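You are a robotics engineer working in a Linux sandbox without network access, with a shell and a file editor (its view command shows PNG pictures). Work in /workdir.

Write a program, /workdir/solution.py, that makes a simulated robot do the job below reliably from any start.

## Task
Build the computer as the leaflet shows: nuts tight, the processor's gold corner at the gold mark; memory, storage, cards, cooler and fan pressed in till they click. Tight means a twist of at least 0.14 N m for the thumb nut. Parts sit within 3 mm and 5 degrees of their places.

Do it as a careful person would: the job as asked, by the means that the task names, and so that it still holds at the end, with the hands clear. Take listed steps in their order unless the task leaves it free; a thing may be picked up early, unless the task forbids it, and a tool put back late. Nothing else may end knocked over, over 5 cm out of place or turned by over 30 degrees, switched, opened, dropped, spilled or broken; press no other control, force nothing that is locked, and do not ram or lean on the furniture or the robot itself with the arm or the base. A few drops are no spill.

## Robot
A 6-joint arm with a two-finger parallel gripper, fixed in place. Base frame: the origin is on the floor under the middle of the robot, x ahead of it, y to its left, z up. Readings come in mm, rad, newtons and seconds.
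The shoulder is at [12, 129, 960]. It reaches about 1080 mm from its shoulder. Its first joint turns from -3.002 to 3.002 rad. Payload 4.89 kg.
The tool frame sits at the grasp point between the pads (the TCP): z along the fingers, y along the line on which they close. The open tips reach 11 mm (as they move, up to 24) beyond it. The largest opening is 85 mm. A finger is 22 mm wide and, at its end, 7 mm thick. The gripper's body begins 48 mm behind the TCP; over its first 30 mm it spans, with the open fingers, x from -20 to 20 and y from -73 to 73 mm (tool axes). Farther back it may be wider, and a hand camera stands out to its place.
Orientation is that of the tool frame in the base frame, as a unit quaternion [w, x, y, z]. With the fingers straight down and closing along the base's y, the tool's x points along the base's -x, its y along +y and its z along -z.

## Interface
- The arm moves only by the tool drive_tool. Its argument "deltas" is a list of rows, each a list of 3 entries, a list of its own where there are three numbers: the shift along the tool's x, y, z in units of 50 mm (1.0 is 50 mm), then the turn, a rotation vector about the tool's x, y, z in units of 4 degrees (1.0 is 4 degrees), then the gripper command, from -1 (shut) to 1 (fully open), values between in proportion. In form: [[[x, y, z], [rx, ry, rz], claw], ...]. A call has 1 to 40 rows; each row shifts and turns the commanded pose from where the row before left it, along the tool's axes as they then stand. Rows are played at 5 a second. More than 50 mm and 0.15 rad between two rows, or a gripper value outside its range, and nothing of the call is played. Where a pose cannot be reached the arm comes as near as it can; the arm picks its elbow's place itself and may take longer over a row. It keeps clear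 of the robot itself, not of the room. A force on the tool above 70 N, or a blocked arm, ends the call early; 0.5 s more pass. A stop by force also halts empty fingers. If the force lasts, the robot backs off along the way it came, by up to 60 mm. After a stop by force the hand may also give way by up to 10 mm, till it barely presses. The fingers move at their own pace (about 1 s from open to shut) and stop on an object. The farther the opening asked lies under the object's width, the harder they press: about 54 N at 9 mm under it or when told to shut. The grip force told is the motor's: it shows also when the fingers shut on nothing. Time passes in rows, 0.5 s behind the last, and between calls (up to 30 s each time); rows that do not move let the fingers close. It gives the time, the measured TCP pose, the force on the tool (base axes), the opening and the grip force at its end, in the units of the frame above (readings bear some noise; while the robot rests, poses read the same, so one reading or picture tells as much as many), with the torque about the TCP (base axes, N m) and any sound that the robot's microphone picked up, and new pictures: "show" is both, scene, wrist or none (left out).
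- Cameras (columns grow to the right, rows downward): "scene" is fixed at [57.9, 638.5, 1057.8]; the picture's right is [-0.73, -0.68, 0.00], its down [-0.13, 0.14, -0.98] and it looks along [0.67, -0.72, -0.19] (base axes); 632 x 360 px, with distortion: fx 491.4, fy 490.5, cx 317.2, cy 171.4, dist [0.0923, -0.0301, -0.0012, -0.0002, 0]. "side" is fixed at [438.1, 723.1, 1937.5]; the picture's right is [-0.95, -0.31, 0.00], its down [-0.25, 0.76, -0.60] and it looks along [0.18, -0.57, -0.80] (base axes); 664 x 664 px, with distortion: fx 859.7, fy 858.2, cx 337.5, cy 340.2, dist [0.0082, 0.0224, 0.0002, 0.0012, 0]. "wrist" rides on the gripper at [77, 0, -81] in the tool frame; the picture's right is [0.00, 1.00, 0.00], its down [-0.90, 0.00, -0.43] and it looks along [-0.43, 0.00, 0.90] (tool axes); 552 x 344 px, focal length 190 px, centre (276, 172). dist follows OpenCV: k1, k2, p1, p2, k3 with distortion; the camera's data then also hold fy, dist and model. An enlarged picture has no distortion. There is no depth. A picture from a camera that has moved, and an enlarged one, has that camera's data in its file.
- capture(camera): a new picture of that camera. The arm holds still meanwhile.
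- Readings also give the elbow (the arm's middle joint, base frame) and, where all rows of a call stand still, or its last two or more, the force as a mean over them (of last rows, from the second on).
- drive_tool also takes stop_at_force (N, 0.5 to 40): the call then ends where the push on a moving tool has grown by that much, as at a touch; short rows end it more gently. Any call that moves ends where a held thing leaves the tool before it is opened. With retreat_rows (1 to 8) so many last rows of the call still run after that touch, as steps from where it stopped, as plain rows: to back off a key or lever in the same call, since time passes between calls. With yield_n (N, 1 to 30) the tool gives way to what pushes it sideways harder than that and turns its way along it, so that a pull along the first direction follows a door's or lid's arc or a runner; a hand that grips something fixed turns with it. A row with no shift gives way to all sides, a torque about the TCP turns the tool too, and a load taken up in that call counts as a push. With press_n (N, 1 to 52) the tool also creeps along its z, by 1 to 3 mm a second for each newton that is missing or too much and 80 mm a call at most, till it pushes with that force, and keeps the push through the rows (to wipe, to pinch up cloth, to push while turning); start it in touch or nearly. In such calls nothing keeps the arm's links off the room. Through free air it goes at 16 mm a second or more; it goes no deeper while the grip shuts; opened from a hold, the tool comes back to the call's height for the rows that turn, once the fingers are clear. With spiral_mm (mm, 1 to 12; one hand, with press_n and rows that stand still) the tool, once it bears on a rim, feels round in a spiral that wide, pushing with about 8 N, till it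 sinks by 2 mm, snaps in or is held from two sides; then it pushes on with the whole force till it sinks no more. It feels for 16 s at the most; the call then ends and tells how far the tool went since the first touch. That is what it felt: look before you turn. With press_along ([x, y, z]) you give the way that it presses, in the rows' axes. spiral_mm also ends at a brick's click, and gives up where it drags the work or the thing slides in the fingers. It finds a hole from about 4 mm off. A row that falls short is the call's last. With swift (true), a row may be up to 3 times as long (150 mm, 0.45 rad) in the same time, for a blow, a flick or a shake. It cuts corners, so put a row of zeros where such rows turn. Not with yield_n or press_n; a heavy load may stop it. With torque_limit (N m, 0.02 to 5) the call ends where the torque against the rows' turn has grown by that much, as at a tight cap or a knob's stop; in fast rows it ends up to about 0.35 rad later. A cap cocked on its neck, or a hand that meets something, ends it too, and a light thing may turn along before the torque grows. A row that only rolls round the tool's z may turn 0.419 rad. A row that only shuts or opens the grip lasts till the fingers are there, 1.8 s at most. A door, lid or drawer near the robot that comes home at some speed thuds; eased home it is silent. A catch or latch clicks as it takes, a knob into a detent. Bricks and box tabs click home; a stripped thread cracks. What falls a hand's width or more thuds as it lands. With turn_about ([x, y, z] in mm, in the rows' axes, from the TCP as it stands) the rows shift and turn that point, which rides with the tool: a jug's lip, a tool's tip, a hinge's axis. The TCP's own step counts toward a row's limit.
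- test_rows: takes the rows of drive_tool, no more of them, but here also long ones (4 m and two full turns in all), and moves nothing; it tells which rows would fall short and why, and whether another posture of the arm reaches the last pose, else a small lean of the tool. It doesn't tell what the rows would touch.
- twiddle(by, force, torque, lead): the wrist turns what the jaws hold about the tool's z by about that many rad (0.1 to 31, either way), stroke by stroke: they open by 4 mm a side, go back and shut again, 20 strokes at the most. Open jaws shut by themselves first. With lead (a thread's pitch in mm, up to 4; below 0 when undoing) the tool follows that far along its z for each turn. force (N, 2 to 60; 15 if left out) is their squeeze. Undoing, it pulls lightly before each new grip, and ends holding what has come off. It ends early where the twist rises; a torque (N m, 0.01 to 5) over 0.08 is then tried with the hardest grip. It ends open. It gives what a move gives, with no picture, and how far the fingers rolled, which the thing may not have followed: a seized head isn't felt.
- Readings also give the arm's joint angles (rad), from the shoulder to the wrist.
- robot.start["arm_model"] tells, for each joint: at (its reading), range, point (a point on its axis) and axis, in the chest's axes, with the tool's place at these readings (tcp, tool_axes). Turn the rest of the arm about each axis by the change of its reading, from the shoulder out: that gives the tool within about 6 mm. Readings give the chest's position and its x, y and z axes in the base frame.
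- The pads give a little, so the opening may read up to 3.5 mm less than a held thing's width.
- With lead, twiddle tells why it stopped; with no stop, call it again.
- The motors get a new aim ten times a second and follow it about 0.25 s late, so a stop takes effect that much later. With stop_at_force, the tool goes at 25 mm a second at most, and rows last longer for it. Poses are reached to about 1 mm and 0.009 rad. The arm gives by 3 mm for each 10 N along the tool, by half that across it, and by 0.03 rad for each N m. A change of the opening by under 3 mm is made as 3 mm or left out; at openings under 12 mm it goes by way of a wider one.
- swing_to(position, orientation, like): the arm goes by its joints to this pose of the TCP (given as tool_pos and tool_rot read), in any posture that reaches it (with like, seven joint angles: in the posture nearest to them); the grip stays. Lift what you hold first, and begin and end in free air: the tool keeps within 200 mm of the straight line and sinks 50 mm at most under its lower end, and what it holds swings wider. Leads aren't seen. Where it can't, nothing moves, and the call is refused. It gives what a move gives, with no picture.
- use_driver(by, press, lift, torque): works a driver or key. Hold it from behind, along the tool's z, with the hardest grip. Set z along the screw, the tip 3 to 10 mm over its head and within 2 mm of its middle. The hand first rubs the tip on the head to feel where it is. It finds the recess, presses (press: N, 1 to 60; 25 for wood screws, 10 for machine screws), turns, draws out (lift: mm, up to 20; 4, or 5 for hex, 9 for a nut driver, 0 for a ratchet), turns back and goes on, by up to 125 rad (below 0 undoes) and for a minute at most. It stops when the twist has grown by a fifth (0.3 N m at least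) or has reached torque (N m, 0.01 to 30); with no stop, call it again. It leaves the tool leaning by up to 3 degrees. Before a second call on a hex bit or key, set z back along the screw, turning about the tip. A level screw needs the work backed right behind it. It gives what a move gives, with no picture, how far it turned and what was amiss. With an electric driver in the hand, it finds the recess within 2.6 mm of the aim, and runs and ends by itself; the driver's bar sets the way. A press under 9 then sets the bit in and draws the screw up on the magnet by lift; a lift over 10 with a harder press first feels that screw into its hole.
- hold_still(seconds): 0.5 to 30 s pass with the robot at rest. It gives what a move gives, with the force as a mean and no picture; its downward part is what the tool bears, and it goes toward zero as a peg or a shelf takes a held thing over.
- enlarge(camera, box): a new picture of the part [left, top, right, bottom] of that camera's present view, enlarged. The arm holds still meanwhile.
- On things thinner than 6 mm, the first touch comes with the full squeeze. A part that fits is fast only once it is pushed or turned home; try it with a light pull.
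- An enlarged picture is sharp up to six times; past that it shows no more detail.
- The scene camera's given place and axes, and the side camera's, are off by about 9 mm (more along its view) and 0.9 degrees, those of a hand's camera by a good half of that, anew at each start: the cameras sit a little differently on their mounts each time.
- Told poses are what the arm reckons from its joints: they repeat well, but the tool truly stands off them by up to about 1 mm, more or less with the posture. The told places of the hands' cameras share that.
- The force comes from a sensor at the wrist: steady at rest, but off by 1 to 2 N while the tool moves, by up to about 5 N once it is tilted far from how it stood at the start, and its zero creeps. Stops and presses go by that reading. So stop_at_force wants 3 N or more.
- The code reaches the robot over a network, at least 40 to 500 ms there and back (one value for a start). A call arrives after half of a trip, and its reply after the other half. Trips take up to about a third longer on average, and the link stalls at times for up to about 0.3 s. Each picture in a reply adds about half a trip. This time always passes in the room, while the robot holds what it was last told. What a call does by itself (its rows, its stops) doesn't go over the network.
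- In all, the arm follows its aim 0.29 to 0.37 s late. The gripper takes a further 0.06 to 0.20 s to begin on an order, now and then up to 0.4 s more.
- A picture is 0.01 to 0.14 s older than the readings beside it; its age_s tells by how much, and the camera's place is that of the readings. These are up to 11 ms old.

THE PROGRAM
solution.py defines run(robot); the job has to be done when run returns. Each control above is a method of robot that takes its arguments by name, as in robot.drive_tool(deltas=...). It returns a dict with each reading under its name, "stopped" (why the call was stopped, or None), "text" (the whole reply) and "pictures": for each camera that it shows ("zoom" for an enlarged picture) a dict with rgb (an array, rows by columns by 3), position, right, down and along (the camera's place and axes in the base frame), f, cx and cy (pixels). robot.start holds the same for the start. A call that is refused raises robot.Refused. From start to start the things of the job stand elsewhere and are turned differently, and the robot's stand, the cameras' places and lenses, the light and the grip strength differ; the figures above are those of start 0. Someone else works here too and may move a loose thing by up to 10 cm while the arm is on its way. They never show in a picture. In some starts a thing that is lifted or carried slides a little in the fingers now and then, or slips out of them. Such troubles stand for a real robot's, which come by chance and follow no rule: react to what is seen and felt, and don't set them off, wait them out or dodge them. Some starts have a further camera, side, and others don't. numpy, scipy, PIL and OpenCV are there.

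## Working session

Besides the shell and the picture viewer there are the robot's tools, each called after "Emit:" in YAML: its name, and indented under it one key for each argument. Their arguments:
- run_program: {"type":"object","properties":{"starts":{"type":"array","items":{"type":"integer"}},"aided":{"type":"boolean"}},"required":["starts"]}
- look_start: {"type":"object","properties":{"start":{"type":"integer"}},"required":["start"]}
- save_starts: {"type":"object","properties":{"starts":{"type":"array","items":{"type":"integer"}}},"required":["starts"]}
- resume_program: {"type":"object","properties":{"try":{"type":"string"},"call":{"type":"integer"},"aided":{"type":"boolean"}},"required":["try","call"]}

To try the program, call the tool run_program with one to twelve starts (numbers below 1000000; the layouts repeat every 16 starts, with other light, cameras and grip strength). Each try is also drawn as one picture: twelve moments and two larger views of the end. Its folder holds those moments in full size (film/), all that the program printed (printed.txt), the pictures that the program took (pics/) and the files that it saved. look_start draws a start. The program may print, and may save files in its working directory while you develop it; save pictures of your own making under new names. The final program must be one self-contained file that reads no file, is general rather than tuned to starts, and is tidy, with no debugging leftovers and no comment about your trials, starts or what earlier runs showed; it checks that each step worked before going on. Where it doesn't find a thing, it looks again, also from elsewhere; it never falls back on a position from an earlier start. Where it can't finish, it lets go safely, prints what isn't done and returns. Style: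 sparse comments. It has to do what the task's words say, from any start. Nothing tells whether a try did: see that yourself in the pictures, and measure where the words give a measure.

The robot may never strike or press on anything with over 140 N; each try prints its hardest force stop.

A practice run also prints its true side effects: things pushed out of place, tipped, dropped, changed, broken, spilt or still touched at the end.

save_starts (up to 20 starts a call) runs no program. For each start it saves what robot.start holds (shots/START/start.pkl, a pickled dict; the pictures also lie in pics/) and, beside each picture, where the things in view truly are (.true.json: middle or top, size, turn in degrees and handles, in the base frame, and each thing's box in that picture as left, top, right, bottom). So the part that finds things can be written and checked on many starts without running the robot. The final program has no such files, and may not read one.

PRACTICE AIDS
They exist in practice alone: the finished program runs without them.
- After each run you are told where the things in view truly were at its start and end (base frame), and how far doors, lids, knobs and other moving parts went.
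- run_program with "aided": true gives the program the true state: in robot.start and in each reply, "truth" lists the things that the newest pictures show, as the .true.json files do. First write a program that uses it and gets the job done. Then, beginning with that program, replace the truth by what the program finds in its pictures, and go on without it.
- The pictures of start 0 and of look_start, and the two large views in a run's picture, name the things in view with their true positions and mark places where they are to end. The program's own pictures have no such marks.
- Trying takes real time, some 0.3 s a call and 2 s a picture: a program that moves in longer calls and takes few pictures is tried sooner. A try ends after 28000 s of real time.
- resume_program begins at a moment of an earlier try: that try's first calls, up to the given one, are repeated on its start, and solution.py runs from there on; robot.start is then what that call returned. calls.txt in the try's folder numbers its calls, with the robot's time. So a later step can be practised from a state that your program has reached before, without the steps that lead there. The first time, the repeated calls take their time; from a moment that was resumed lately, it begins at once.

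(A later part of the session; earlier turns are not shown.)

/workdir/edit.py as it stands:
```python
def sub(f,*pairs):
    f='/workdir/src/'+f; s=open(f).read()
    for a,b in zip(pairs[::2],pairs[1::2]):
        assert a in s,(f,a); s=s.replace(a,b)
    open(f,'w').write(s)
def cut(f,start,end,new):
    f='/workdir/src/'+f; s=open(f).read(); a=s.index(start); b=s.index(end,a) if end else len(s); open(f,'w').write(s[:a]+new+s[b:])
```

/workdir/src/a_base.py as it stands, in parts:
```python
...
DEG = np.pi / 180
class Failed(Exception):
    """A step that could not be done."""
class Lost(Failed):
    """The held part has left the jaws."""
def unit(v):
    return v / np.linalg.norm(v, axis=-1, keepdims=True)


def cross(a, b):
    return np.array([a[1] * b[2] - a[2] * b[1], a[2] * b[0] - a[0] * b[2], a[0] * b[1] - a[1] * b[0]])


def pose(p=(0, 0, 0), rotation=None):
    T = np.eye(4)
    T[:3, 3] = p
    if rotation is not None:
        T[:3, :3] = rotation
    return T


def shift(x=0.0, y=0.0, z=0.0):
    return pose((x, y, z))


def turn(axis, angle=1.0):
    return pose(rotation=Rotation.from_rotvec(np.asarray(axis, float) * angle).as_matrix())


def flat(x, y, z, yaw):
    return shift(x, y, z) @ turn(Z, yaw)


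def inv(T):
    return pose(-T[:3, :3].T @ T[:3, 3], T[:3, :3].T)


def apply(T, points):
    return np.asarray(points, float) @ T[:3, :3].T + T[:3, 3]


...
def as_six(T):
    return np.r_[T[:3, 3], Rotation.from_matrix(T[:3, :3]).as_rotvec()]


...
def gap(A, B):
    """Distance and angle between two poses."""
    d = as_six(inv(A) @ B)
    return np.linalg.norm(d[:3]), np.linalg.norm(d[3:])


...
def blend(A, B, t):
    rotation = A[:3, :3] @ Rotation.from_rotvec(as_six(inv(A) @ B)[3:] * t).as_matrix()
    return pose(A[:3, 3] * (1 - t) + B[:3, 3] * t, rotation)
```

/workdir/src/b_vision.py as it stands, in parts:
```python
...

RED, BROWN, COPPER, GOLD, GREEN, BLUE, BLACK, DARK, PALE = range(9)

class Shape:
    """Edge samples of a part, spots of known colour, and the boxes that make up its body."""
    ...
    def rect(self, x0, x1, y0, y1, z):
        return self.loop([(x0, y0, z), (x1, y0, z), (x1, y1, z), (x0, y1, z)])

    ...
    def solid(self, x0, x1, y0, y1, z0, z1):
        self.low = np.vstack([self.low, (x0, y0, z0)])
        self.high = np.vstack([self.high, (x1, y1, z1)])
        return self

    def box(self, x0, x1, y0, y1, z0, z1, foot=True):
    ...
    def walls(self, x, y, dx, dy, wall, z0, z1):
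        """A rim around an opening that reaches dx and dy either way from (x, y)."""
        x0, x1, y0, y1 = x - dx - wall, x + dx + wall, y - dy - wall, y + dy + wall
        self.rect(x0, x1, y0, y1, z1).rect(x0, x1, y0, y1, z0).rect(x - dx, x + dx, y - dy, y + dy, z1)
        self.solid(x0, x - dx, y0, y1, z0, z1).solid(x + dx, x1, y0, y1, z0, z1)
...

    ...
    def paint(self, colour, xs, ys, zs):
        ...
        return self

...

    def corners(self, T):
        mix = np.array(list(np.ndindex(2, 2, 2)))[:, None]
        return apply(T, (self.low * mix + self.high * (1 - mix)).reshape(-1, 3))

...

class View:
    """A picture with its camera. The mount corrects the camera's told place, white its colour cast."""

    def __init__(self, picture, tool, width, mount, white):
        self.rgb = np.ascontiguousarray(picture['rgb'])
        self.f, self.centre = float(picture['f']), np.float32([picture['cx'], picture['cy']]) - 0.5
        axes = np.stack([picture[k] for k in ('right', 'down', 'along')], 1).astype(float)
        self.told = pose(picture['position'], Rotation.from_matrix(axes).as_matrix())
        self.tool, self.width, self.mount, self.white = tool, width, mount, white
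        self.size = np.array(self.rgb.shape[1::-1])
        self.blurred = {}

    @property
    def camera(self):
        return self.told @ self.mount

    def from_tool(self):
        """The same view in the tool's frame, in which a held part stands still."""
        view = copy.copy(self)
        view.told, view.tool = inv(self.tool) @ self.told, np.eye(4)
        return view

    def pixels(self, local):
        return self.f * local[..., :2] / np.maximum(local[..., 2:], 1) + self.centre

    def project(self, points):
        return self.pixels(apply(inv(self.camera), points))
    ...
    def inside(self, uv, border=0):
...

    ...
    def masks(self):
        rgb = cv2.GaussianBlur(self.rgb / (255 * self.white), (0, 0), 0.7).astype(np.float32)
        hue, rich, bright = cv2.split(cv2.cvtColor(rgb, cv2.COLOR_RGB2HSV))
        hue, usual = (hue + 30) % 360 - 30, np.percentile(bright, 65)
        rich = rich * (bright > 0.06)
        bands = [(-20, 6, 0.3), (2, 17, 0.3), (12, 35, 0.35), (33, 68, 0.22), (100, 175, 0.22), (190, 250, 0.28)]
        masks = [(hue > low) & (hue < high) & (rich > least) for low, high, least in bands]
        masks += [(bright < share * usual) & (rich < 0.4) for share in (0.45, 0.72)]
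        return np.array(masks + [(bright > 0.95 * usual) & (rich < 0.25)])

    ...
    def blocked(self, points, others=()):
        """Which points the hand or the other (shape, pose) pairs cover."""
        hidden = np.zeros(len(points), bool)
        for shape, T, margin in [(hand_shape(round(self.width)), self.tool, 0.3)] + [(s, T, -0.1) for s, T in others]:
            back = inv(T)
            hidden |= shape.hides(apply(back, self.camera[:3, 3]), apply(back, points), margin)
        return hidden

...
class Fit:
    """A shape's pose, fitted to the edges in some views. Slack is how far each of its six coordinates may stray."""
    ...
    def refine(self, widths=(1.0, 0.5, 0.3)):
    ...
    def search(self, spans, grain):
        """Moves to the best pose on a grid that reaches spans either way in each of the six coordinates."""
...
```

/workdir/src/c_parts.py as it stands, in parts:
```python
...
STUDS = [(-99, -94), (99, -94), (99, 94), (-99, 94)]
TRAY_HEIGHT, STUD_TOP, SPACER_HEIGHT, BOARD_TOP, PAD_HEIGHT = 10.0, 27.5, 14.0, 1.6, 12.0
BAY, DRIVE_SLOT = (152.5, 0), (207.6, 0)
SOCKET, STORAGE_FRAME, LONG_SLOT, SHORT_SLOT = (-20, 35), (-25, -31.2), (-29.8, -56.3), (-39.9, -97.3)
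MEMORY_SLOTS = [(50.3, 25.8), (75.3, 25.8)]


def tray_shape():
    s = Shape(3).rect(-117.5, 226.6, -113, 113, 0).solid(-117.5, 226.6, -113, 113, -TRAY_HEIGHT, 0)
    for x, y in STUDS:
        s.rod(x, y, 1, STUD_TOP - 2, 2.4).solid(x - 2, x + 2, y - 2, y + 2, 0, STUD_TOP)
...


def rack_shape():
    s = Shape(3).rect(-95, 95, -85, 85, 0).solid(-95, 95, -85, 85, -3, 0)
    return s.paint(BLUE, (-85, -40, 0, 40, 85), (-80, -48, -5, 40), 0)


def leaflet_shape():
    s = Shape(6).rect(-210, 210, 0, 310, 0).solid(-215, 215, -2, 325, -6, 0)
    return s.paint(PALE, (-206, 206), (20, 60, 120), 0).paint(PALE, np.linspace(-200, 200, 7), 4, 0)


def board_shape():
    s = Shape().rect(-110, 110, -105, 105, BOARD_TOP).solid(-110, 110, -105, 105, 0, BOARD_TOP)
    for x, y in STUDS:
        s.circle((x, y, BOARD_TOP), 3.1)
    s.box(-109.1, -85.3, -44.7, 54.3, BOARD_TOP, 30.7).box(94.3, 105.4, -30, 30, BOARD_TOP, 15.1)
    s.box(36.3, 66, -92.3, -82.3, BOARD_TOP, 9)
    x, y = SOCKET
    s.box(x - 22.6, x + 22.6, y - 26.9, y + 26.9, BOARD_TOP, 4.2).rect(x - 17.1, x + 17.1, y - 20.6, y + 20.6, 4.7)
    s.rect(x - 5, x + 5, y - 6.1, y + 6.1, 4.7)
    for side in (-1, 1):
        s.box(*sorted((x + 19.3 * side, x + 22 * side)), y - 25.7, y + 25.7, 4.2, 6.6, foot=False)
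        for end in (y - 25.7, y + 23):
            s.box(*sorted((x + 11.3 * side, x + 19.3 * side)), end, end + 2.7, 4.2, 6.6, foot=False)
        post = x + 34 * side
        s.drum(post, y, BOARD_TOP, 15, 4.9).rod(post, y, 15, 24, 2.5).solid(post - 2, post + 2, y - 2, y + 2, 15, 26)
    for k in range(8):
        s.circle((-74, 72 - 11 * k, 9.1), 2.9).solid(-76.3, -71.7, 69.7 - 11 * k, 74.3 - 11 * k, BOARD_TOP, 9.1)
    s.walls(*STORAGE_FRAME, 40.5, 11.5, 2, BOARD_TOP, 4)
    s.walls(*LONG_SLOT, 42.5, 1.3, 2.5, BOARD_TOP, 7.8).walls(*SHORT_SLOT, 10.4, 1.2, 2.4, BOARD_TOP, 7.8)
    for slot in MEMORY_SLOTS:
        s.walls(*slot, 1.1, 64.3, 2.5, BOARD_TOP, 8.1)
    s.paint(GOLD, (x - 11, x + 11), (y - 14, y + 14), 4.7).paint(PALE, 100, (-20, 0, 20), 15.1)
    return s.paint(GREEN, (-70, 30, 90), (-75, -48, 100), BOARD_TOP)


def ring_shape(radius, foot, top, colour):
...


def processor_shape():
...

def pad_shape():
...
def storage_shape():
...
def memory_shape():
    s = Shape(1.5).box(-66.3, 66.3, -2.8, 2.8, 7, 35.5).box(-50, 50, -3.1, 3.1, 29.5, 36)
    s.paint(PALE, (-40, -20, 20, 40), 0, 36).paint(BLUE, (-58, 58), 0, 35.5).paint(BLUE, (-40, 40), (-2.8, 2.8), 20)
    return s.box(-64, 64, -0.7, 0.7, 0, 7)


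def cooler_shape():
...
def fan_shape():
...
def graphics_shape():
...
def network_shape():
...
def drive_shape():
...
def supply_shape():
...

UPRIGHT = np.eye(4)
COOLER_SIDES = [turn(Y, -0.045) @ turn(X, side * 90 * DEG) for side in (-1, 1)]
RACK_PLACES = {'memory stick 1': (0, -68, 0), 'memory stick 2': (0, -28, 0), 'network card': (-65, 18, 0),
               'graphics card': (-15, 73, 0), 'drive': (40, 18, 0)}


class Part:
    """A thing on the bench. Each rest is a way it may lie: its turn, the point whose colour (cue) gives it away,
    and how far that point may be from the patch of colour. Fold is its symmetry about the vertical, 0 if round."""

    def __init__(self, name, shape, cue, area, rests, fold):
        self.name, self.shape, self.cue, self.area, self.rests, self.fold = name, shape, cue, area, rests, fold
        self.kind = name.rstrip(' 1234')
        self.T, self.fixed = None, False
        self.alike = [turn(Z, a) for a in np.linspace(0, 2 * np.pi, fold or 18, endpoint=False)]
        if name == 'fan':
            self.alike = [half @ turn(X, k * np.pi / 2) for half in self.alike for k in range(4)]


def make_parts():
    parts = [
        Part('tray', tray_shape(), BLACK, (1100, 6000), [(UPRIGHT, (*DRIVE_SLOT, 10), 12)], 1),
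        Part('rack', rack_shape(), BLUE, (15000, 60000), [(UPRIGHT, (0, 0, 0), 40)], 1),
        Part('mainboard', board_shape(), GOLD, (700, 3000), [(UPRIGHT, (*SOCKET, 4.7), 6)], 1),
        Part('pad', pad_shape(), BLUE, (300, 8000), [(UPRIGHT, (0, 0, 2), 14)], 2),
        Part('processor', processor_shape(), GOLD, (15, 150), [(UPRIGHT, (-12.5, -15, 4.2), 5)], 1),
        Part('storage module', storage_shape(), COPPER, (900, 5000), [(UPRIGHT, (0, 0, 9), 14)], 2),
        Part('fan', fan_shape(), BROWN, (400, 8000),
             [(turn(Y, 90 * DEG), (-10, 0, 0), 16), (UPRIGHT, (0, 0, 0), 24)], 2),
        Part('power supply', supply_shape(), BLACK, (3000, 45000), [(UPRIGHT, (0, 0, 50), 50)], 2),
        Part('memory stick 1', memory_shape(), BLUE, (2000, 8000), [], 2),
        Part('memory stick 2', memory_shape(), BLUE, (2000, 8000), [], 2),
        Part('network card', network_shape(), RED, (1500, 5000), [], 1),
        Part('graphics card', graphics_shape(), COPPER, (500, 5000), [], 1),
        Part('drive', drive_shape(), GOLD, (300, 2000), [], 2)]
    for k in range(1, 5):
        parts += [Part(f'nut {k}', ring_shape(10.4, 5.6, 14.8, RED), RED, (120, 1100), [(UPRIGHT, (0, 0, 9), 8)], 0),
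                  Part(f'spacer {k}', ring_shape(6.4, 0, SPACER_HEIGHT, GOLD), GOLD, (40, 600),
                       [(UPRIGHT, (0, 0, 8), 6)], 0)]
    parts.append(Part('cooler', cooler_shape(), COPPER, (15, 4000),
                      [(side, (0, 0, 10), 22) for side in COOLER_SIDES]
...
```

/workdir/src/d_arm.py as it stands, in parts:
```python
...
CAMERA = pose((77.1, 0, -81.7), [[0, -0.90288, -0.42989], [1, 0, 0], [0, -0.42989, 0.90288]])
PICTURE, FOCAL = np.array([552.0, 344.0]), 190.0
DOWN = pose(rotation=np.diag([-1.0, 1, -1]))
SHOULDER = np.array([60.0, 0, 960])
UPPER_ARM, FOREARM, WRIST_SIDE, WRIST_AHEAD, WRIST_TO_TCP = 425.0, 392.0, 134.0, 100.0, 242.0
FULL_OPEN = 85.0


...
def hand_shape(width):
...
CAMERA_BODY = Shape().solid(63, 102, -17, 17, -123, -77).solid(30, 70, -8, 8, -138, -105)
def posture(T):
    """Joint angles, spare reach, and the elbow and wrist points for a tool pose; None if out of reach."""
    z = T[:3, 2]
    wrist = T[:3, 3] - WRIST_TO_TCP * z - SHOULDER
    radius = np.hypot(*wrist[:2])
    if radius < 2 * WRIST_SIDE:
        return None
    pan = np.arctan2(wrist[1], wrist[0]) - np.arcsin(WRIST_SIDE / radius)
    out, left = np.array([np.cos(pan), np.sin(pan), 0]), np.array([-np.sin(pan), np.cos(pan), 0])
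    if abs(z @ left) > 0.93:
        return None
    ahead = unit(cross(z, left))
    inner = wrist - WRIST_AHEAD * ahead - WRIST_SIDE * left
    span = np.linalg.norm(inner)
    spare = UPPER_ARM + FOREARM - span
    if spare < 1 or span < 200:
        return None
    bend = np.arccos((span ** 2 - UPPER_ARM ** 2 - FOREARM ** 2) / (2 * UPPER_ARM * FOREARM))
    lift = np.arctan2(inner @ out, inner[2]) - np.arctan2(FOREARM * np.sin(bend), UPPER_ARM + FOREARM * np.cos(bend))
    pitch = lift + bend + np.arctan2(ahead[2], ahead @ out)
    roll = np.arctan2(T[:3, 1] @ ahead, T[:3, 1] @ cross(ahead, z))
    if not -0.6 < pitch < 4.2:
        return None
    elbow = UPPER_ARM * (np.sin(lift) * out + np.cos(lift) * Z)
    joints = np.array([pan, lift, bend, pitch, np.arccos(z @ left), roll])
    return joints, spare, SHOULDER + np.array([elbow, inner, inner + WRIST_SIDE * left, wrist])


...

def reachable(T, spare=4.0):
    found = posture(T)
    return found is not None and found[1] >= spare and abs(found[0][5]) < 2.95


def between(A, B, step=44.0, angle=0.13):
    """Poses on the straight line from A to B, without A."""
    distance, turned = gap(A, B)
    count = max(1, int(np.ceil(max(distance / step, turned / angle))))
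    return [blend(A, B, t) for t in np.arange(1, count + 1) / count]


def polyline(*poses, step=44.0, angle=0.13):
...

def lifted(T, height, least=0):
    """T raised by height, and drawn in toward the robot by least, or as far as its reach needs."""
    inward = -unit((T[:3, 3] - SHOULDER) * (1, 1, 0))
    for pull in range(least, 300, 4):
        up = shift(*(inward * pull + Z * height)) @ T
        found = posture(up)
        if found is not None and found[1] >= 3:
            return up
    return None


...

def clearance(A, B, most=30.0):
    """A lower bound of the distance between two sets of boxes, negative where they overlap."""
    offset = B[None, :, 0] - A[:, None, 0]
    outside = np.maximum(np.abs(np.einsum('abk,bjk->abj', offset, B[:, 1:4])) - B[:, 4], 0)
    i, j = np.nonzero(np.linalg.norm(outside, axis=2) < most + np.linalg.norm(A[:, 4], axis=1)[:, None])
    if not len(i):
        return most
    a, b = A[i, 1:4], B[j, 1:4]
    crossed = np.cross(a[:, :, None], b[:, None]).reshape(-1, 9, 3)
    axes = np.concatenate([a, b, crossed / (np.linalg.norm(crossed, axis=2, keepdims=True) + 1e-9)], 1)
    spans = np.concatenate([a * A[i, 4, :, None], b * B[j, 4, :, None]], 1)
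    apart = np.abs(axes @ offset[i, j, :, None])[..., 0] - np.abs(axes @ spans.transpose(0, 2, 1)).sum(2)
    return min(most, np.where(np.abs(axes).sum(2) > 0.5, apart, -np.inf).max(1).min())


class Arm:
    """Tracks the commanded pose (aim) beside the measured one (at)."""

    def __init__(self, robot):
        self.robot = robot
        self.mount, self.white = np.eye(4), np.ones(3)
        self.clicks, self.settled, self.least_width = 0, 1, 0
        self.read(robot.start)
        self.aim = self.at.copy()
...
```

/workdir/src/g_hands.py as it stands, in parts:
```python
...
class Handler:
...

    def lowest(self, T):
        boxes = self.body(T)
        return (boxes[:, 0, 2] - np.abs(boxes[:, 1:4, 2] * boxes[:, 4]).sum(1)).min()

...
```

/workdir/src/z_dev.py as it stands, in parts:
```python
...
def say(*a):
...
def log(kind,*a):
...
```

```bash
cd /workdir; cp -r src src_v1; cat > /tmp/e.py <<'E'
from edit import sub,cut
# ---- vision
sub('b_vision.py',
"RED, BROWN, COPPER, GOLD, GREEN, BLUE, BLACK, DARK, PALE = range(9)",
"RED, BROWN, COPPER, GOLD, GREEN, BLUE, NAVY, BLACK, DARK, PALE = range(10)",
"""        bands = [(-20, 6, 0.3), (2, 17, 0.3), (12, 35, 0.35), (33, 68, 0.22), (100, 175, 0.22), (190, 250, 0.28)]
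""","""        bands = [(-20, 6, 0.3), (2, 17, 0.3), (12, 35, 0.35), (33, 68, 0.22), (100, 175, 0.22), (190, 250, 0.28),
                 (210, 250, 0.66)]
""",
"""    def corners(self, T):
""","""    @property
    def middle(self):
        volumes = np.prod(self.high - self.low, axis=1)
        return volumes @ (self.low + self.high) / 2 / volumes.sum()

    def corners(self, T):
""",
"""        for shape, T, margin in [(hand_shape(round(self.width)), self.tool, 0.3)] + [(s, T, -0.1) for s, T in others]:
""","""        for shape, T, margin in [(*thing, 0.3) for thing in self.screens] + [(*thing, -0.1) for thing in others]:
""",
'''"""Which points the hand or the other (shape, pose) pairs cover."""''','''"""Which points the robot or the other (shape, pose) pairs cover."""''')
cut('b_vision.py','class View:','    def pixels(','''def camera_pose(picture):
    axes = np.stack([picture[k] for k in ('right', 'down', 'along')], 1).astype(float)
    return pose(picture['position'], Rotation.from_matrix(axes).as_matrix())


class View:
    """A picture with its camera. The mount corrects the camera's told place, white its colour cast.
    Screens are the robot's own bodies, as (shape, pose) pairs."""

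    def __init__(self, picture, tool, screens, mount, white):
        self.rgb = np.ascontiguousarray(picture['rgb'])
        self.f, self.centre = float(picture['f']), np.float32([picture['cx'], picture['cy']]) - 0.5
        self.told, self.tool, self.screens, self.mount, self.white = camera_pose(picture), tool, screens, mount, white
        self.size = np.array(self.rgb.shape[1::-1])
        self.blurred = {}

    @property
    def camera(self):
        return self.told @ self.mount

    def from_tool(self):
        """The same view in the tool's frame, in which a held part stands still."""
        view, back = copy.copy(self), inv(self.tool)
        view.told, view.tool, view.screens = back @ self.told, np.eye(4), [(s, back @ T) for s, T in self.screens]
        return view

''')
open('/workdir/src/b_vision.py','a').write('''def register(view, shape, T, point, span, others):
    """Corrects, in place, the mount of a far view so that it shows the shape at T; returns the support."""
    frame = inv(T) @ pose(point, view.camera[:3, :3])
    fit = Fit(shape, T, [view], (span, span, span / 2) + (span / 1500,) * 3, others, frame)
    if span > 10:
        fit.search((span, span, 0, 0, 0, 0.02), 3).refine((3, 2))
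    fit.search((2, 2, 0, 0, 0, 0), 0.7).refine()
    say('register', (as_six(inv(T @ frame) @ fit.T @ frame) * (1, 1, 1, 1e3, 1e3, 1e3)).round(1), 'sup %.2f' % fit.support, fit.seen)  # dev
    if fit.support > 0.5:
        view.mount[:] = inv(view.told) @ T @ inv(fit.T) @ view.camera
    return fit.support


''')
# ---- parts
cut('c_parts.py','def rack_shape','def leaflet_shape','''def rack_shape():
    s = Shape(3).rect(-95, 95, -85, 85, 0).solid(-95, 95, -85, 85, -3, 0).box(-60, 61, 58, 64.3, 0, 10, foot=False)
    for x, y, length, opening, height in RACK_SLOTS.values():
        for side in (-1, 1):
            s.box(x - length, x + length, *sorted((y + side * opening, y + side * (opening + 6))), 0, height, foot=False)
    return s.paint(BLUE, (-85, -40, 0, 40, 85), (-80, -48, -5, 40), 0)


''')
sub('c_parts.py',"MEMORY_SLOTS = [(50.3, 25.8), (75.3, 25.8)]\n","""MEMORY_SLOTS = [(50.3, 25.8), (75.3, 25.8)]
RACK_SLOTS = {'memory stick 1': (0, -68, 64, 0.9, 7), 'memory stick 2': (0, -28, 64, 0.9, 7),
              'network card': (-65, 18, 20, 1, 16), 'graphics card': (-15, 73, 42, 1, 7),
              'drive': (40, 18, 50, 3.7, 15)}
RACK_PLACES = {name: (x, y, 0) for name, (x, y, *_) in RACK_SLOTS.items()}
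""",
"""    s.walls(*LONG_SLOT, 42.5, 1.3, 2.5, BOARD_TOP, 7.8).walls(*SHORT_SLOT, 10.4, 1.2, 2.4, BOARD_TOP, 7.8)
    for slot in MEMORY_SLOTS:
        s.walls(*slot, 1.1, 64.3, 2.5, BOARD_TOP, 8.1)
""","""    s.walls(*LONG_SLOT, 42.5, 1.3, 2.5, BOARD_TOP, 7.8).walls(*SHORT_SLOT, 10.4, 1.2, 2.4, BOARD_TOP, 7.8)
    for slot in MEMORY_SLOTS:
        s.walls(*slot, 1.1, 64.3, 2.5, BOARD_TOP, 8.1)
""",
"""    s.paint(PALE, (-40, -20, 20, 40), 0, 36).paint(BLUE, (-58, 58), 0, 35.5).paint(BLUE, (-40, 40), (-2.8, 2.8), 20)
""","""    s.paint(PALE, (-40, -20, 20, 40), 0, 36).paint(NAVY, (-58, 58), 0, 35.5).paint(PALE, (-40, 0, 40), (-3.1, 3.1), 33)
    s.paint(NAVY, (-60, -30, 0, 30, 60), (-2.8, 2.8), (12, 24))
""")
cut('c_parts.py','UPRIGHT = np.eye(4)',None,'''UPRIGHT = np.eye(4)
OVER = turn(X, np.pi)
SIDES = [turn(X, side * 90 * DEG) for side in (-1, 1)]
END = turn(Y, 90 * DEG)
COOLER_SIDES = [turn(Y, -0.045) @ side for side in SIDES]


class Part:
    """A thing on the bench. Rests are the turns in which it can lie. Each sign is a way it may be laid out: its turn,
    the point whose colour (cue) gives it away, and how far that point may be from the patch of colour, whose area
    lies within bounds. Fold is its symmetry about its own vertical, 0 if it is round."""

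    def __init__(self, name, shape, fold, rests, cue=None, bounds=None, signs=()):
        self.name, self.shape, self.fold, self.rests = name, shape, fold, rests
        self.cue, self.bounds, self.signs = cue, bounds, signs
        self.kind = name.rstrip(' 1234')
        self.T, self.fixed, self.standing = None, False, False
        self.alike = [turn(Z, a) for a in np.linspace(0, 2 * np.pi, fold or 18, endpoint=False)]
        if self.kind == 'fan':
            self.alike = [half @ turn(X, k * np.pi / 2) for half in self.alike for k in range(4)]
        if self.kind == 'spacer':
            self.alike += [shift(z=SPACER_HEIGHT) @ OVER @ S for S in self.alike]

    @property
    def middle(self):
        return apply(self.T, self.shape.middle)

    def resting(self, rest):
        """The pose in which it lies that way on the origin."""
        x, y, _ = apply(rest, self.shape.middle)
        return shift(-x, -y, -self.shape.corners(rest)[:, 2].min()) @ rest


def make_parts():
    parts = [
        Part('tray', tray_shape(), 1, [], BLACK, (1100, 6000), [(UPRIGHT, (*DRIVE_SLOT, 10), 12)]),
        Part('rack', rack_shape(), 1, [], BLUE, (15000, 60000), [(UPRIGHT, (0, 0, 0), 40)]),
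        Part('mainboard', board_shape(), 1, [UPRIGHT], GOLD, (700, 3000), [(UPRIGHT, (*SOCKET, 4.7), 6)]),
        Part('pad', pad_shape(), 2, [], BLUE, (300, 8000), [(UPRIGHT, (0, 0, 2), 14)]),
        Part('processor', processor_shape(), 1, [UPRIGHT, OVER], GOLD, (15, 150), [(UPRIGHT, (-12.5, -15, 4.2), 5)]),
        Part('storage module', storage_shape(), 2, [UPRIGHT, SIDES[0], OVER], COPPER, (900, 5000),
             [(UPRIGHT, (0, 0, 9), 14)]),
        Part('fan', fan_shape(), 2, [END, UPRIGHT], BROWN, (400, 8000),
             [(END, (-10, 0, 0), 16), (UPRIGHT, (0, 0, 0), 24)]),
        Part('power supply', supply_shape(), 2, [UPRIGHT, END, SIDES[0]], BLACK, (3000, 45000),
             [(UPRIGHT, (0, 0, 50), 50)]),
        Part('memory stick 1', memory_shape(), 2, SIDES[:1]),
        Part('memory stick 2', memory_shape(), 2, SIDES[:1]),
        Part('network card', network_shape(), 1, SIDES),
        Part('graphics card', graphics_shape(), 1, SIDES),
        Part('drive', drive_shape(), 2, SIDES[:1])]
    for k in range(1, 5):
        parts += [Part(f'nut {k}', ring_shape(10.4, 5.6, 14.8, RED), 0, [UPRIGHT, END, OVER], RED, (120, 1100),
                       [(UPRIGHT, (0, 0, 9), 8)]),
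                  Part(f'spacer {k}', ring_shape(6.4, 0, SPACER_HEIGHT, GOLD), 0, [UPRIGHT, END], GOLD, (40, 600),
                       [(UPRIGHT, (0, 0, 8), 6)])]
    parts.append(Part('cooler', cooler_shape(), 1, [UPRIGHT, *COOLER_SIDES, END, turn(Y, -77 * DEG), OVER], COPPER,
                      (15, 4000), [(side, (0, 0, 10), 22) for side in COOLER_SIDES]
                      + [(UPRIGHT, (9, 28.5, 105), 6), (UPRIGHT, (0, 0, 8), 22)]))
    return {part.name: part for part in parts}


class Seat:
    """Where a part belongs on its base. It meets its guides at depth above that, and is in them below inside.
    A tall part is slid to and fro to find a slot; one that has to pass close by its base is held aside till then."""

    def __init__(self, name, base, T, depth, inside, clicks=False, slot=False, aside=0.0):
        self.name, self.base, self.T, self.depth, self.inside = name, base, T, depth, inside
        self.clicks, self.slot, self.aside = clicks, slot, aside


def make_seats():
    """In the order of the leaflet."""
    across, board_level = 90 * DEG, SPACER_HEIGHT + BOARD_TOP
    seats = [Seat(f'spacer {k}', 'tray', shift(*stud), STUD_TOP, 3) for k, stud in enumerate(STUDS, 1)]
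    seats.append(Seat('mainboard', 'tray', shift(z=SPACER_HEIGHT), STUD_TOP - SPACER_HEIGHT, 3))
    seats += [Seat(f'nut {k}', 'tray', shift(*stud, board_level), STUD_TOP - board_level, 8.5)
              for k, stud in enumerate(STUDS, 1)]
    seats.append(Seat('storage module', 'mainboard', shift(*STORAGE_FRAME, BOARD_TOP), 2.4, 2, clicks=True))
    seats.append(Seat('processor', 'mainboard', shift(*SOCKET, 4.6), 2.0, 1.3))
    seats += [Seat(f'memory stick {k}', 'mainboard', flat(*slot, BOARD_TOP, across), 8.6, 3.4, clicks=True, slot=True)
              for k, slot in enumerate(MEMORY_SLOTS, 1)]
    return seats + [
        Seat('cooler', 'mainboard', shift(*SOCKET, 8.8), 13.4, 7, clicks=True),
        Seat('fan', 'cooler', shift(33.3, 0, 69.5), 35.5, 16, clicks=True, slot=True, aside=6),
        Seat('network card', 'mainboard', shift(*SHORT_SLOT, BOARD_TOP), 8.6, 3.8, clicks=True, slot=True),
        Seat('graphics card', 'mainboard', shift(*LONG_SLOT, BOARD_TOP), 8.6, 3.6, clicks=True, slot=True),
        Seat('drive', 'tray', flat(*DRIVE_SLOT, 0, across), 18.0, 2.5, slot=True),
        Seat('power supply', 'tray', shift(*BAY), 16.0, 3)]


''')
E
python3 - < /tmp/e.py; grep -n "def walls" -A7 src/b_vision.py; python3 tr.py 020 18 fan "" 200 | tail -22; python3 tr.py 020 25 fan "" 200 | tail -16
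```

```text
55:    def walls(self, x, y, dx, dy, wall, z0, z1):
56-        """A rim around an opening that reaches dx and dy either way from (x, y)."""
57-        x0, x1, y0, y1 = x - dx - wall, x + dx + wall, y - dy - wall, y + dy + wall
58-        self.rect(x0, x1, y0, y1, z1).rect(x0, x1, y0, y1, z0).rect(x - dx, x + dx, y - dy, y + dy, z1)
59-        self.solid(x0, x - dx, y0, y1, z0, z1).solid(x + dx, x1, y0, y1, z0, z1)
60-        return self.solid(x0, x1, y0, y - dy, z0, z1).solid(x0, x1, y + dy, y1, z0, z1)
61-
62-    def rod(self, x, y, z0, z1, radius):
 #341 806.9 n7 at [694.9 93.4 804.2] e [0.3 0.6 -0.1] [0 -3 0] F [0.2 0. -0.1] w 85.1 g 0 {'saf': 5} 
 #342 808.8 n2 at [694.9 93.4 804.7] e [0.3 0.6 0.4] [0 -3 0] F [-0.1 -0.2 0.7] w 80.0 g 50 
 #343 810.4 n3 at [695. 93.3 824.4] e [0.4 0.5 0.1] [0 -3 0] F [0. 0. -0.9] w 80.0 g 50 
 #344 814.3 n15 at [903.4 -170.9 927.5] e [0. -1.2 -0.3] [1 1 -3] F [0.1 -0.1 -0.3] w 80.0 g 50 
 view 345
held fan [0.6 0.3 -0.1 1.7 -4.1 -1.1] [0.5 0.3 -0.2 -7.3 -28.1 -8.3] sup 0.74 0.84 gain 0.01 248 
 #346 816.8 n5 at [902.9 -171.3 909.2] e [-0.1 0.1 0.1] [-3 3 -3] F [0.3 0.4 -0.5] w 80.0 g 49 {'saf': 5} 
 view 347
held fan [0.4 0.2 -0.1 3.7 -4.8 1.1] [0.4 0.2 -0.2 5.7 -9.8 1.6] sup 0.70 0.74 gain 0.00 423 
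 #348 818.8 n2 at [903.2 -171.5 906.1] e [0.3 -0.3 -0.2] [3 0 -4] F [0.1 0.2 -0.1] w 80.0 g 50 
 #349 822.0 n12 at [903.1 -171. 869.7] e [0.2 0.2 4.9] [3 0 -4] F [-0.4 0.2 0.8] w 80.0 g 49 {'saf': 5} stopped in row 12: touch
 off [0.18 0.26 0.88 2.66 0.45 -3.59]
 off [0.18 0.26 0.88 2.66 0.45 -3.59]
 #350 823.7 n4 at [902.8 -170.4 868.3] e [-0.1 0.8 -1.5] [-2 2 -1] F [-3.8 2. 23.9] w 80.0 g 50 {P51.9} heard: snap
 #351 825.6 n5 at [902.8 -170.3 868.4] e [0. 0.1 0.1] [-1 1 0] F [-1.2 0.9 10.3] w 80.0 g 50 {P1.0} 
 #352 827.1 n3 at [902.8 -170.4 868.4] e [0. -0.1 0. ] [1 -1 0] F [0.2 0.2 0.1] w 80.0 g 50 {P1.0} 
 off [-0.16 0.75 -0.43 -1.59 1.87 -0.77]
RESULT fan clicks 1 height -0.4
 #353 828.7 n2 at [903.6 -171. 868.3] e [0.8 -0.6 -0.1] [3 -3 0] F [0.1 0.1 0.1] w 85.1 g 0 
 #354 830.0 n2 at [902.3 -171.5 908.2] e [-0.3 -1. -0.2] [3 -3 0] F [0.1 0.3 0.2] w 85.1 g 0 
 view 355
INSPECT fan [-2.3 0.1 -0.1 -0. -10.4 -0.8] sup 0.91 q 0.45 126
 #294 615.9 n5 at [856.8 -170.8 908.4] e [0. 0.4 0.4] [-1 -6 1] F [-0.5 1.9 0.8] w 80.0 g 56 {'saf': 5} 
 view 295
held fan [-1. 0.6 -1.3 2.6 6.4 -3.6] [-4.3 0.8 3.1 7.2 137.7 2.9] sup 0.63 0.69 gain 0.11 636 
 #296 617.9 n2 at [856.4 -171.1 904.8] e [-0.4 -0.2 1.5] [-3 3 -3] F [0.7 -0.5 1.5] w 80.0 g 56 
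 #297 620.6 n12 at [856.6 -171.2 875.6] e [-0.2 -0.3 13.8] [1 -5 -1] F [0.8 1.1 -0.4] w 80.0 g 56 {'saf': 5} stopped in row 10: touch
 off [-0.09 -0.25 9.78 1.32 -5.29 -1.26]
 off [-0.09 -0.25 9.78 1.32 -5.29 -1.26]
 #298 622.4 n4 at [857.1 -171.4 866.7] e [0.3 -0.5 -8.9] [3 -4 -1] F [1. 1.1 14.7] w 80.0 g 57 {P52.0} heard: snap
 #299 624.0 n4 at [857.1 -171.3 866.7] e [0. 0.1 0. ] [-1 1 0] F [1.6 0.5 8.1] w 80.0 g 56 {P2.5} 
 #300 625.5 n3 at [857.1 -171.3 866.7] e [0. 0. 0.] [0 0 0] F [2.6 -0.7 1.5] w 80.0 g 56 {P2.5} 
 off [0.35 -0.35 0.88 1.32 -2.56 -0.52]
RESULT fan clicks 1 height 0.9
 #301 627.4 n2 at [857.1 -171.4 866.7] e [0. -0.1 0. ] [0 0 0] F [-0.4 2. 0.8] w 85.2 g 0 
 #302 628.7 n2 at [856.2 -190.1 901.1] e [-1. 1.4 -0.1] [0 0 0] F [-0.4 2.6 0.7] w 85.2 g 0 
 view 303
INSPECT fan [-1.2 0.4 -0.5 -1.9 9.3 -1.2] sup 0.78 q 0.55 294
```

```bash
cd /workdir; cat > /tmp/e.py <<'E'
from edit import sub,cut
sub('d_arm.py',
"PICTURE, FOCAL = np.array([552.0, 344.0]), 190.0\n","",
"FULL_OPEN = 85.0\n","UPPER_ARM_SIDE, PEDESTAL_ROOM = 138.0, 335.0\nFULL_OPEN = 85.0\nGIVE = 0.15\n",
'''"""Joint angles, spare reach, and the elbow and wrist points for a tool pose; None if out of reach."""''',
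'''"""Joint angles, spare reach, and the points along the arm for a tool pose; None if out of reach."""''',
"    if spare < 1 or span < 200:\n","    if spare < 1 or span < 200 or (inner[2] < -50 and inner @ out < PEDESTAL_ROOM):\n",
"    if not -0.6 < pitch < 4.2:\n","    if not -1.0 < pitch < 4.65:\n",
"""    return joints, spare, SHOULDER + np.array([elbow, inner, inner + WRIST_SIDE * left, wrist])
""","""    points = [UPPER_ARM_SIDE * left, elbow + UPPER_ARM_SIDE * left, elbow, inner, inner + WRIST_SIDE * left, wrist]
    return joints, spare, SHOULDER + np.array(points)
""")
cut('d_arm.py','def reachable(','def between(','')
cut('d_arm.py','def lifted(','def clearance(','''def lifted(T, height=0.0, least=0):
    """T raised by height, and drawn in toward the robot by least; then moved in, out or up as its reach needs."""
    inward = -unit((T[:3, 3] - SHOULDER) * (1, 1, 0))
    for more in range(0, 300, 4):
        for way in (inward, Z, -inward):
            up = shift(*(inward * least + way * more + Z * height)) @ T
            found = posture(up)
            if found is not None and found[1] >= 3:
                return up
    raise Failed('a place is out of reach')


def hand_boxes(T, width):
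    return np.concatenate([hand_shape(round(width)).boxes(T), CAMERA_BODY.boxes(T)])


def robot_boxes(T, width):
    points = posture(T)[2]
    links = []
    for a, b, radius in zip(points, points[1:], (62, 62, 48, 48, 48)):
        along = unit(b - a)
        across = unit(cross(along, (0.1, 0.2, 1)))
        links.append([(a + b) / 2, along, across, cross(along, across), (np.linalg.norm(b - a) / 2 + 45, radius, radius)])
    return np.concatenate([hand_boxes(T, width), links])


def lowest(boxes):
    return (boxes[:, 0, 2] - np.abs(boxes[:, 1:4, 2] * boxes[:, 4]).sum(1)).min()


''')
cut('d_arm.py','class Arm:',None,'''class Camera:
    """A camera's lens as told, and the corrections found for its place (mount) and its colour cast (white)."""

    def __init__(self, name, picture):
        self.name, self.told, self.size = name, camera_pose(picture), np.array(picture['rgb'].shape[1::-1], float)
        self.f, self.centre = picture['f'], np.array([picture['cx'], picture['cy']])
        self.distortion = picture.get('dist', (0, 0))[:2]
        self.mount, self.white = np.eye(4), np.ones(3)

    def frame(self, told, points, margin, most):
        """The zoom and the middle of a picture that holds these points with a margin around them."""
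        local = apply(inv(told @ self.mount), points)
        depth = np.maximum(local[:, 2:], 20)
        slope = local[:, :2] / depth
        spread = np.minimum((slope ** 2).sum(1, keepdims=True), 1)
        uv = self.f * slope * (1 + self.distortion[0] * spread + self.distortion[1] * spread ** 2) + self.centre
        border = self.f * margin / depth
        low, high = np.maximum((uv - border).min(0), 0), np.minimum((uv + border).max(0), self.size)
        return min(most, *(self.size / np.maximum(high - low, 1))), (low + high) / 2

    def shoot(self, robot, zoom, at):
        half = self.size / 2 / max(zoom, 1.01)
        at = np.clip(at, half, self.size - half)
        return robot.enlarge(camera=self.name, box=np.r_[at - half, at + half].tolist())['pictures']['zoom']

    def balance(self, views):
        white = np.median([view.rgb[::4, ::4] for view in views], axis=(0, 1, 2))
        self.white[:] = white / white.mean()


class Arm:
    """Tracks the commanded pose (aim) beside the measured one (at), and counts the catches heard."""

    def __init__(self, robot):
        self.robot = robot
        pictures = robot.start['pictures']
        pictures = {**pictures, **LENSES}  # dev
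        self.wrist, self.scene = Camera('wrist', pictures['wrist']), Camera('scene', pictures['scene'])
        self.snaps, self.pops, self.settled, self.least_width = 0, 0, 1, 0
        self.read(robot.start)
        self.aim, self.opening = self.at.copy(), FULL_OPEN

    def read(self, reply):
        w, x, y, z = reply['tool_rot']
        self.at = pose(reply['tool_pos'], Rotation.from_quat([x, y, z, w]).as_matrix())
        self.width, self.text, self.stopped = reply['width'], reply['text'], reply['stopped']
        self.force, self.torque = np.array(reply.get('mean force', reply['ft_force'])), np.array(reply['wrist_torque'])
        self.grip_force = reply['grip_force']  # dev
        self.listen(reply)

    def listen(self, reply):
        for line in reply['text'].splitlines():
            if line.startswith('heard'):
                self.snaps, self.pops = self.snaps + line.count('snap'), self.pops + line.count('pop')

    def play(self, path, **options):
        """Drives through the poses; False if something stopped it."""
        for first in range(0, len(path), 40):
            part = [self.aim] + path[first:first + 40]
            steps = [as_six(inv(A) @ B) for A, B in zip(part, part[1:])]
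            claw = float(np.clip(2 * self.opening / FULL_OPEN - 1, -1, 1))
            rows = [[(s[:3] / 50).tolist(), (s[3:] / (4 * DEG)).tolist(), claw] for s in steps]
            self.read(self.robot.drive_tool(deltas=rows, **options))
            log('play', self, part, options)  # dev
            self.aim = part[-1]
            short = bool(self.stopped) or 'out of reach' in self.text
            if short or 'press_n' in options:
                self.aim, self.settled = self.at.copy(), 0
            if "on the row's line" in self.text:
                fine = [T for A, B in zip(part, part[1:]) for T in between(A, B, 0.2, 0.002)]
                self.aim = min(fine, key=lambda T: np.dot(gap(T, self.at), (1, 30)))
            if self.least_width > 0 and (self.width < self.least_width or 'left the tool' in self.text):
                raise Lost('it slipped from the fingers')
            if short:
                return False
        return True

    def line(self, *targets, step=44.0, angle=0.13, rest=0, **options):
        return self.play(polyline(self.aim, *targets, step=step, angle=angle) + [targets[-1]] * rest, **options)

    def glide(self, path):
        """A move through free air that ends at rest. Where it ends tells what the arm truly aims at."""
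        goal = path[-1]
        for _ in range(3):
            if not self.play(path + [goal]):
                raise Failed('the arm was stopped on its way')
            distance, angle = gap(self.at, goal)
            off = distance > 1.8 or angle > 0.018
            self.settled = 1 if off else min(self.settled + 1, 4)
            self.aim = blend(self.aim, self.at, 1 / self.settled)
            if not off:
                break
            path = between(self.aim, goal)

    def move(self, *targets, step=44.0):
        self.glide(polyline(self.aim, *targets, step=step) or [self.aim])

    def push(self, force, rows, sideways=(0, 0, 0), **options):
        """Pushes straight down till the wrist reads that force, and meanwhile shifts sideways."""
        path = [shift(*np.multiply(sideways, (k + 1) / rows)) @ self.aim for k in range(rows)]
        self.play(path, press_n=float(np.clip(force, 1, 52)), press_along=(-self.aim[2, :3]).tolist(), **options)

    def press(self, force, idle):
        """Brings the downward push to that force and gives way to side loads; idle is the reading in free air."""
        more, along = idle[2] + force - self.force[2], self.aim[:3, 2]
        side = (self.force - idle) * (1, 1, 0)
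        side *= min(1, np.linalg.norm(side) / 4)
        self.push(idle[2] + force, 2 + int(abs(more) / 6), GIVE * (side - more * along[2] * along * (1, 1, 0)))

    def ease(self, idle):
        for _ in range(3):
            if self.force[2] > max(1, idle[2] + 1) + 2.5:
                self.press(1, idle)

    def grip(self, opening):
        self.opening = float(np.clip(opening, 0, FULL_OPEN))
        self.play([self.aim] * 2)

    def look(self, zoom, at):
        """A picture from the hand's camera, enlarged about a pixel."""
        screens = [(hand_shape(round(self.width)), self.at)]
        view = View(self.wrist.shoot(self.robot, zoom, at), self.at, screens, self.wrist.mount, self.wrist.white)
        log('look', self, view)  # dev
        return view

    def look_at(self, points, margin=8.0):
        return self.look(*self.wrist.frame(self.at @ CAMERA, points, margin, 5))

    def watch(self, points, margin):
        """A picture of these points from the fixed camera, with a mount of its own."""
        picture = self.scene.shoot(self.robot, *self.scene.frame(self.scene.told, points, margin, 6))
        view = View(picture, self.at, robot_screens(self.at, self.width), self.scene.mount.copy(), self.scene.white)
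        log('look', self, view, True)  # dev
        return view


''')
sub('d_arm.py','def lowest(','''def robot_screens(T, width):
    boxes = robot_boxes(lifted(T), width) if posture(T) is None else robot_boxes(T, width)
    return [(Shape().solid(*np.c_[-box[4] - 1, box[4] + 1].ravel()), pose(box[0], box[1:4].T)) for box in boxes]


def lowest(''')
E
python3 - < /tmp/e.py; grep -c "heard" runs/020_start17/calls.txt; head -5 runs/020_start17/calls.txt; python3 - <<'E'
import pickle
d=pickle.load(open('/workdir/runs/021_start18/scene0.pkl','rb'))
print(type(d), d.keys() if hasattr(d,'keys') else '')
E
```

```text
0
1 2.1 s drive_tool
2 2.2 s capture
3 2.4 s enlarge
4 2.5 s enlarge
5 2.6 s enlarge
<class 'dict'> dict_keys(['zoom'])
```

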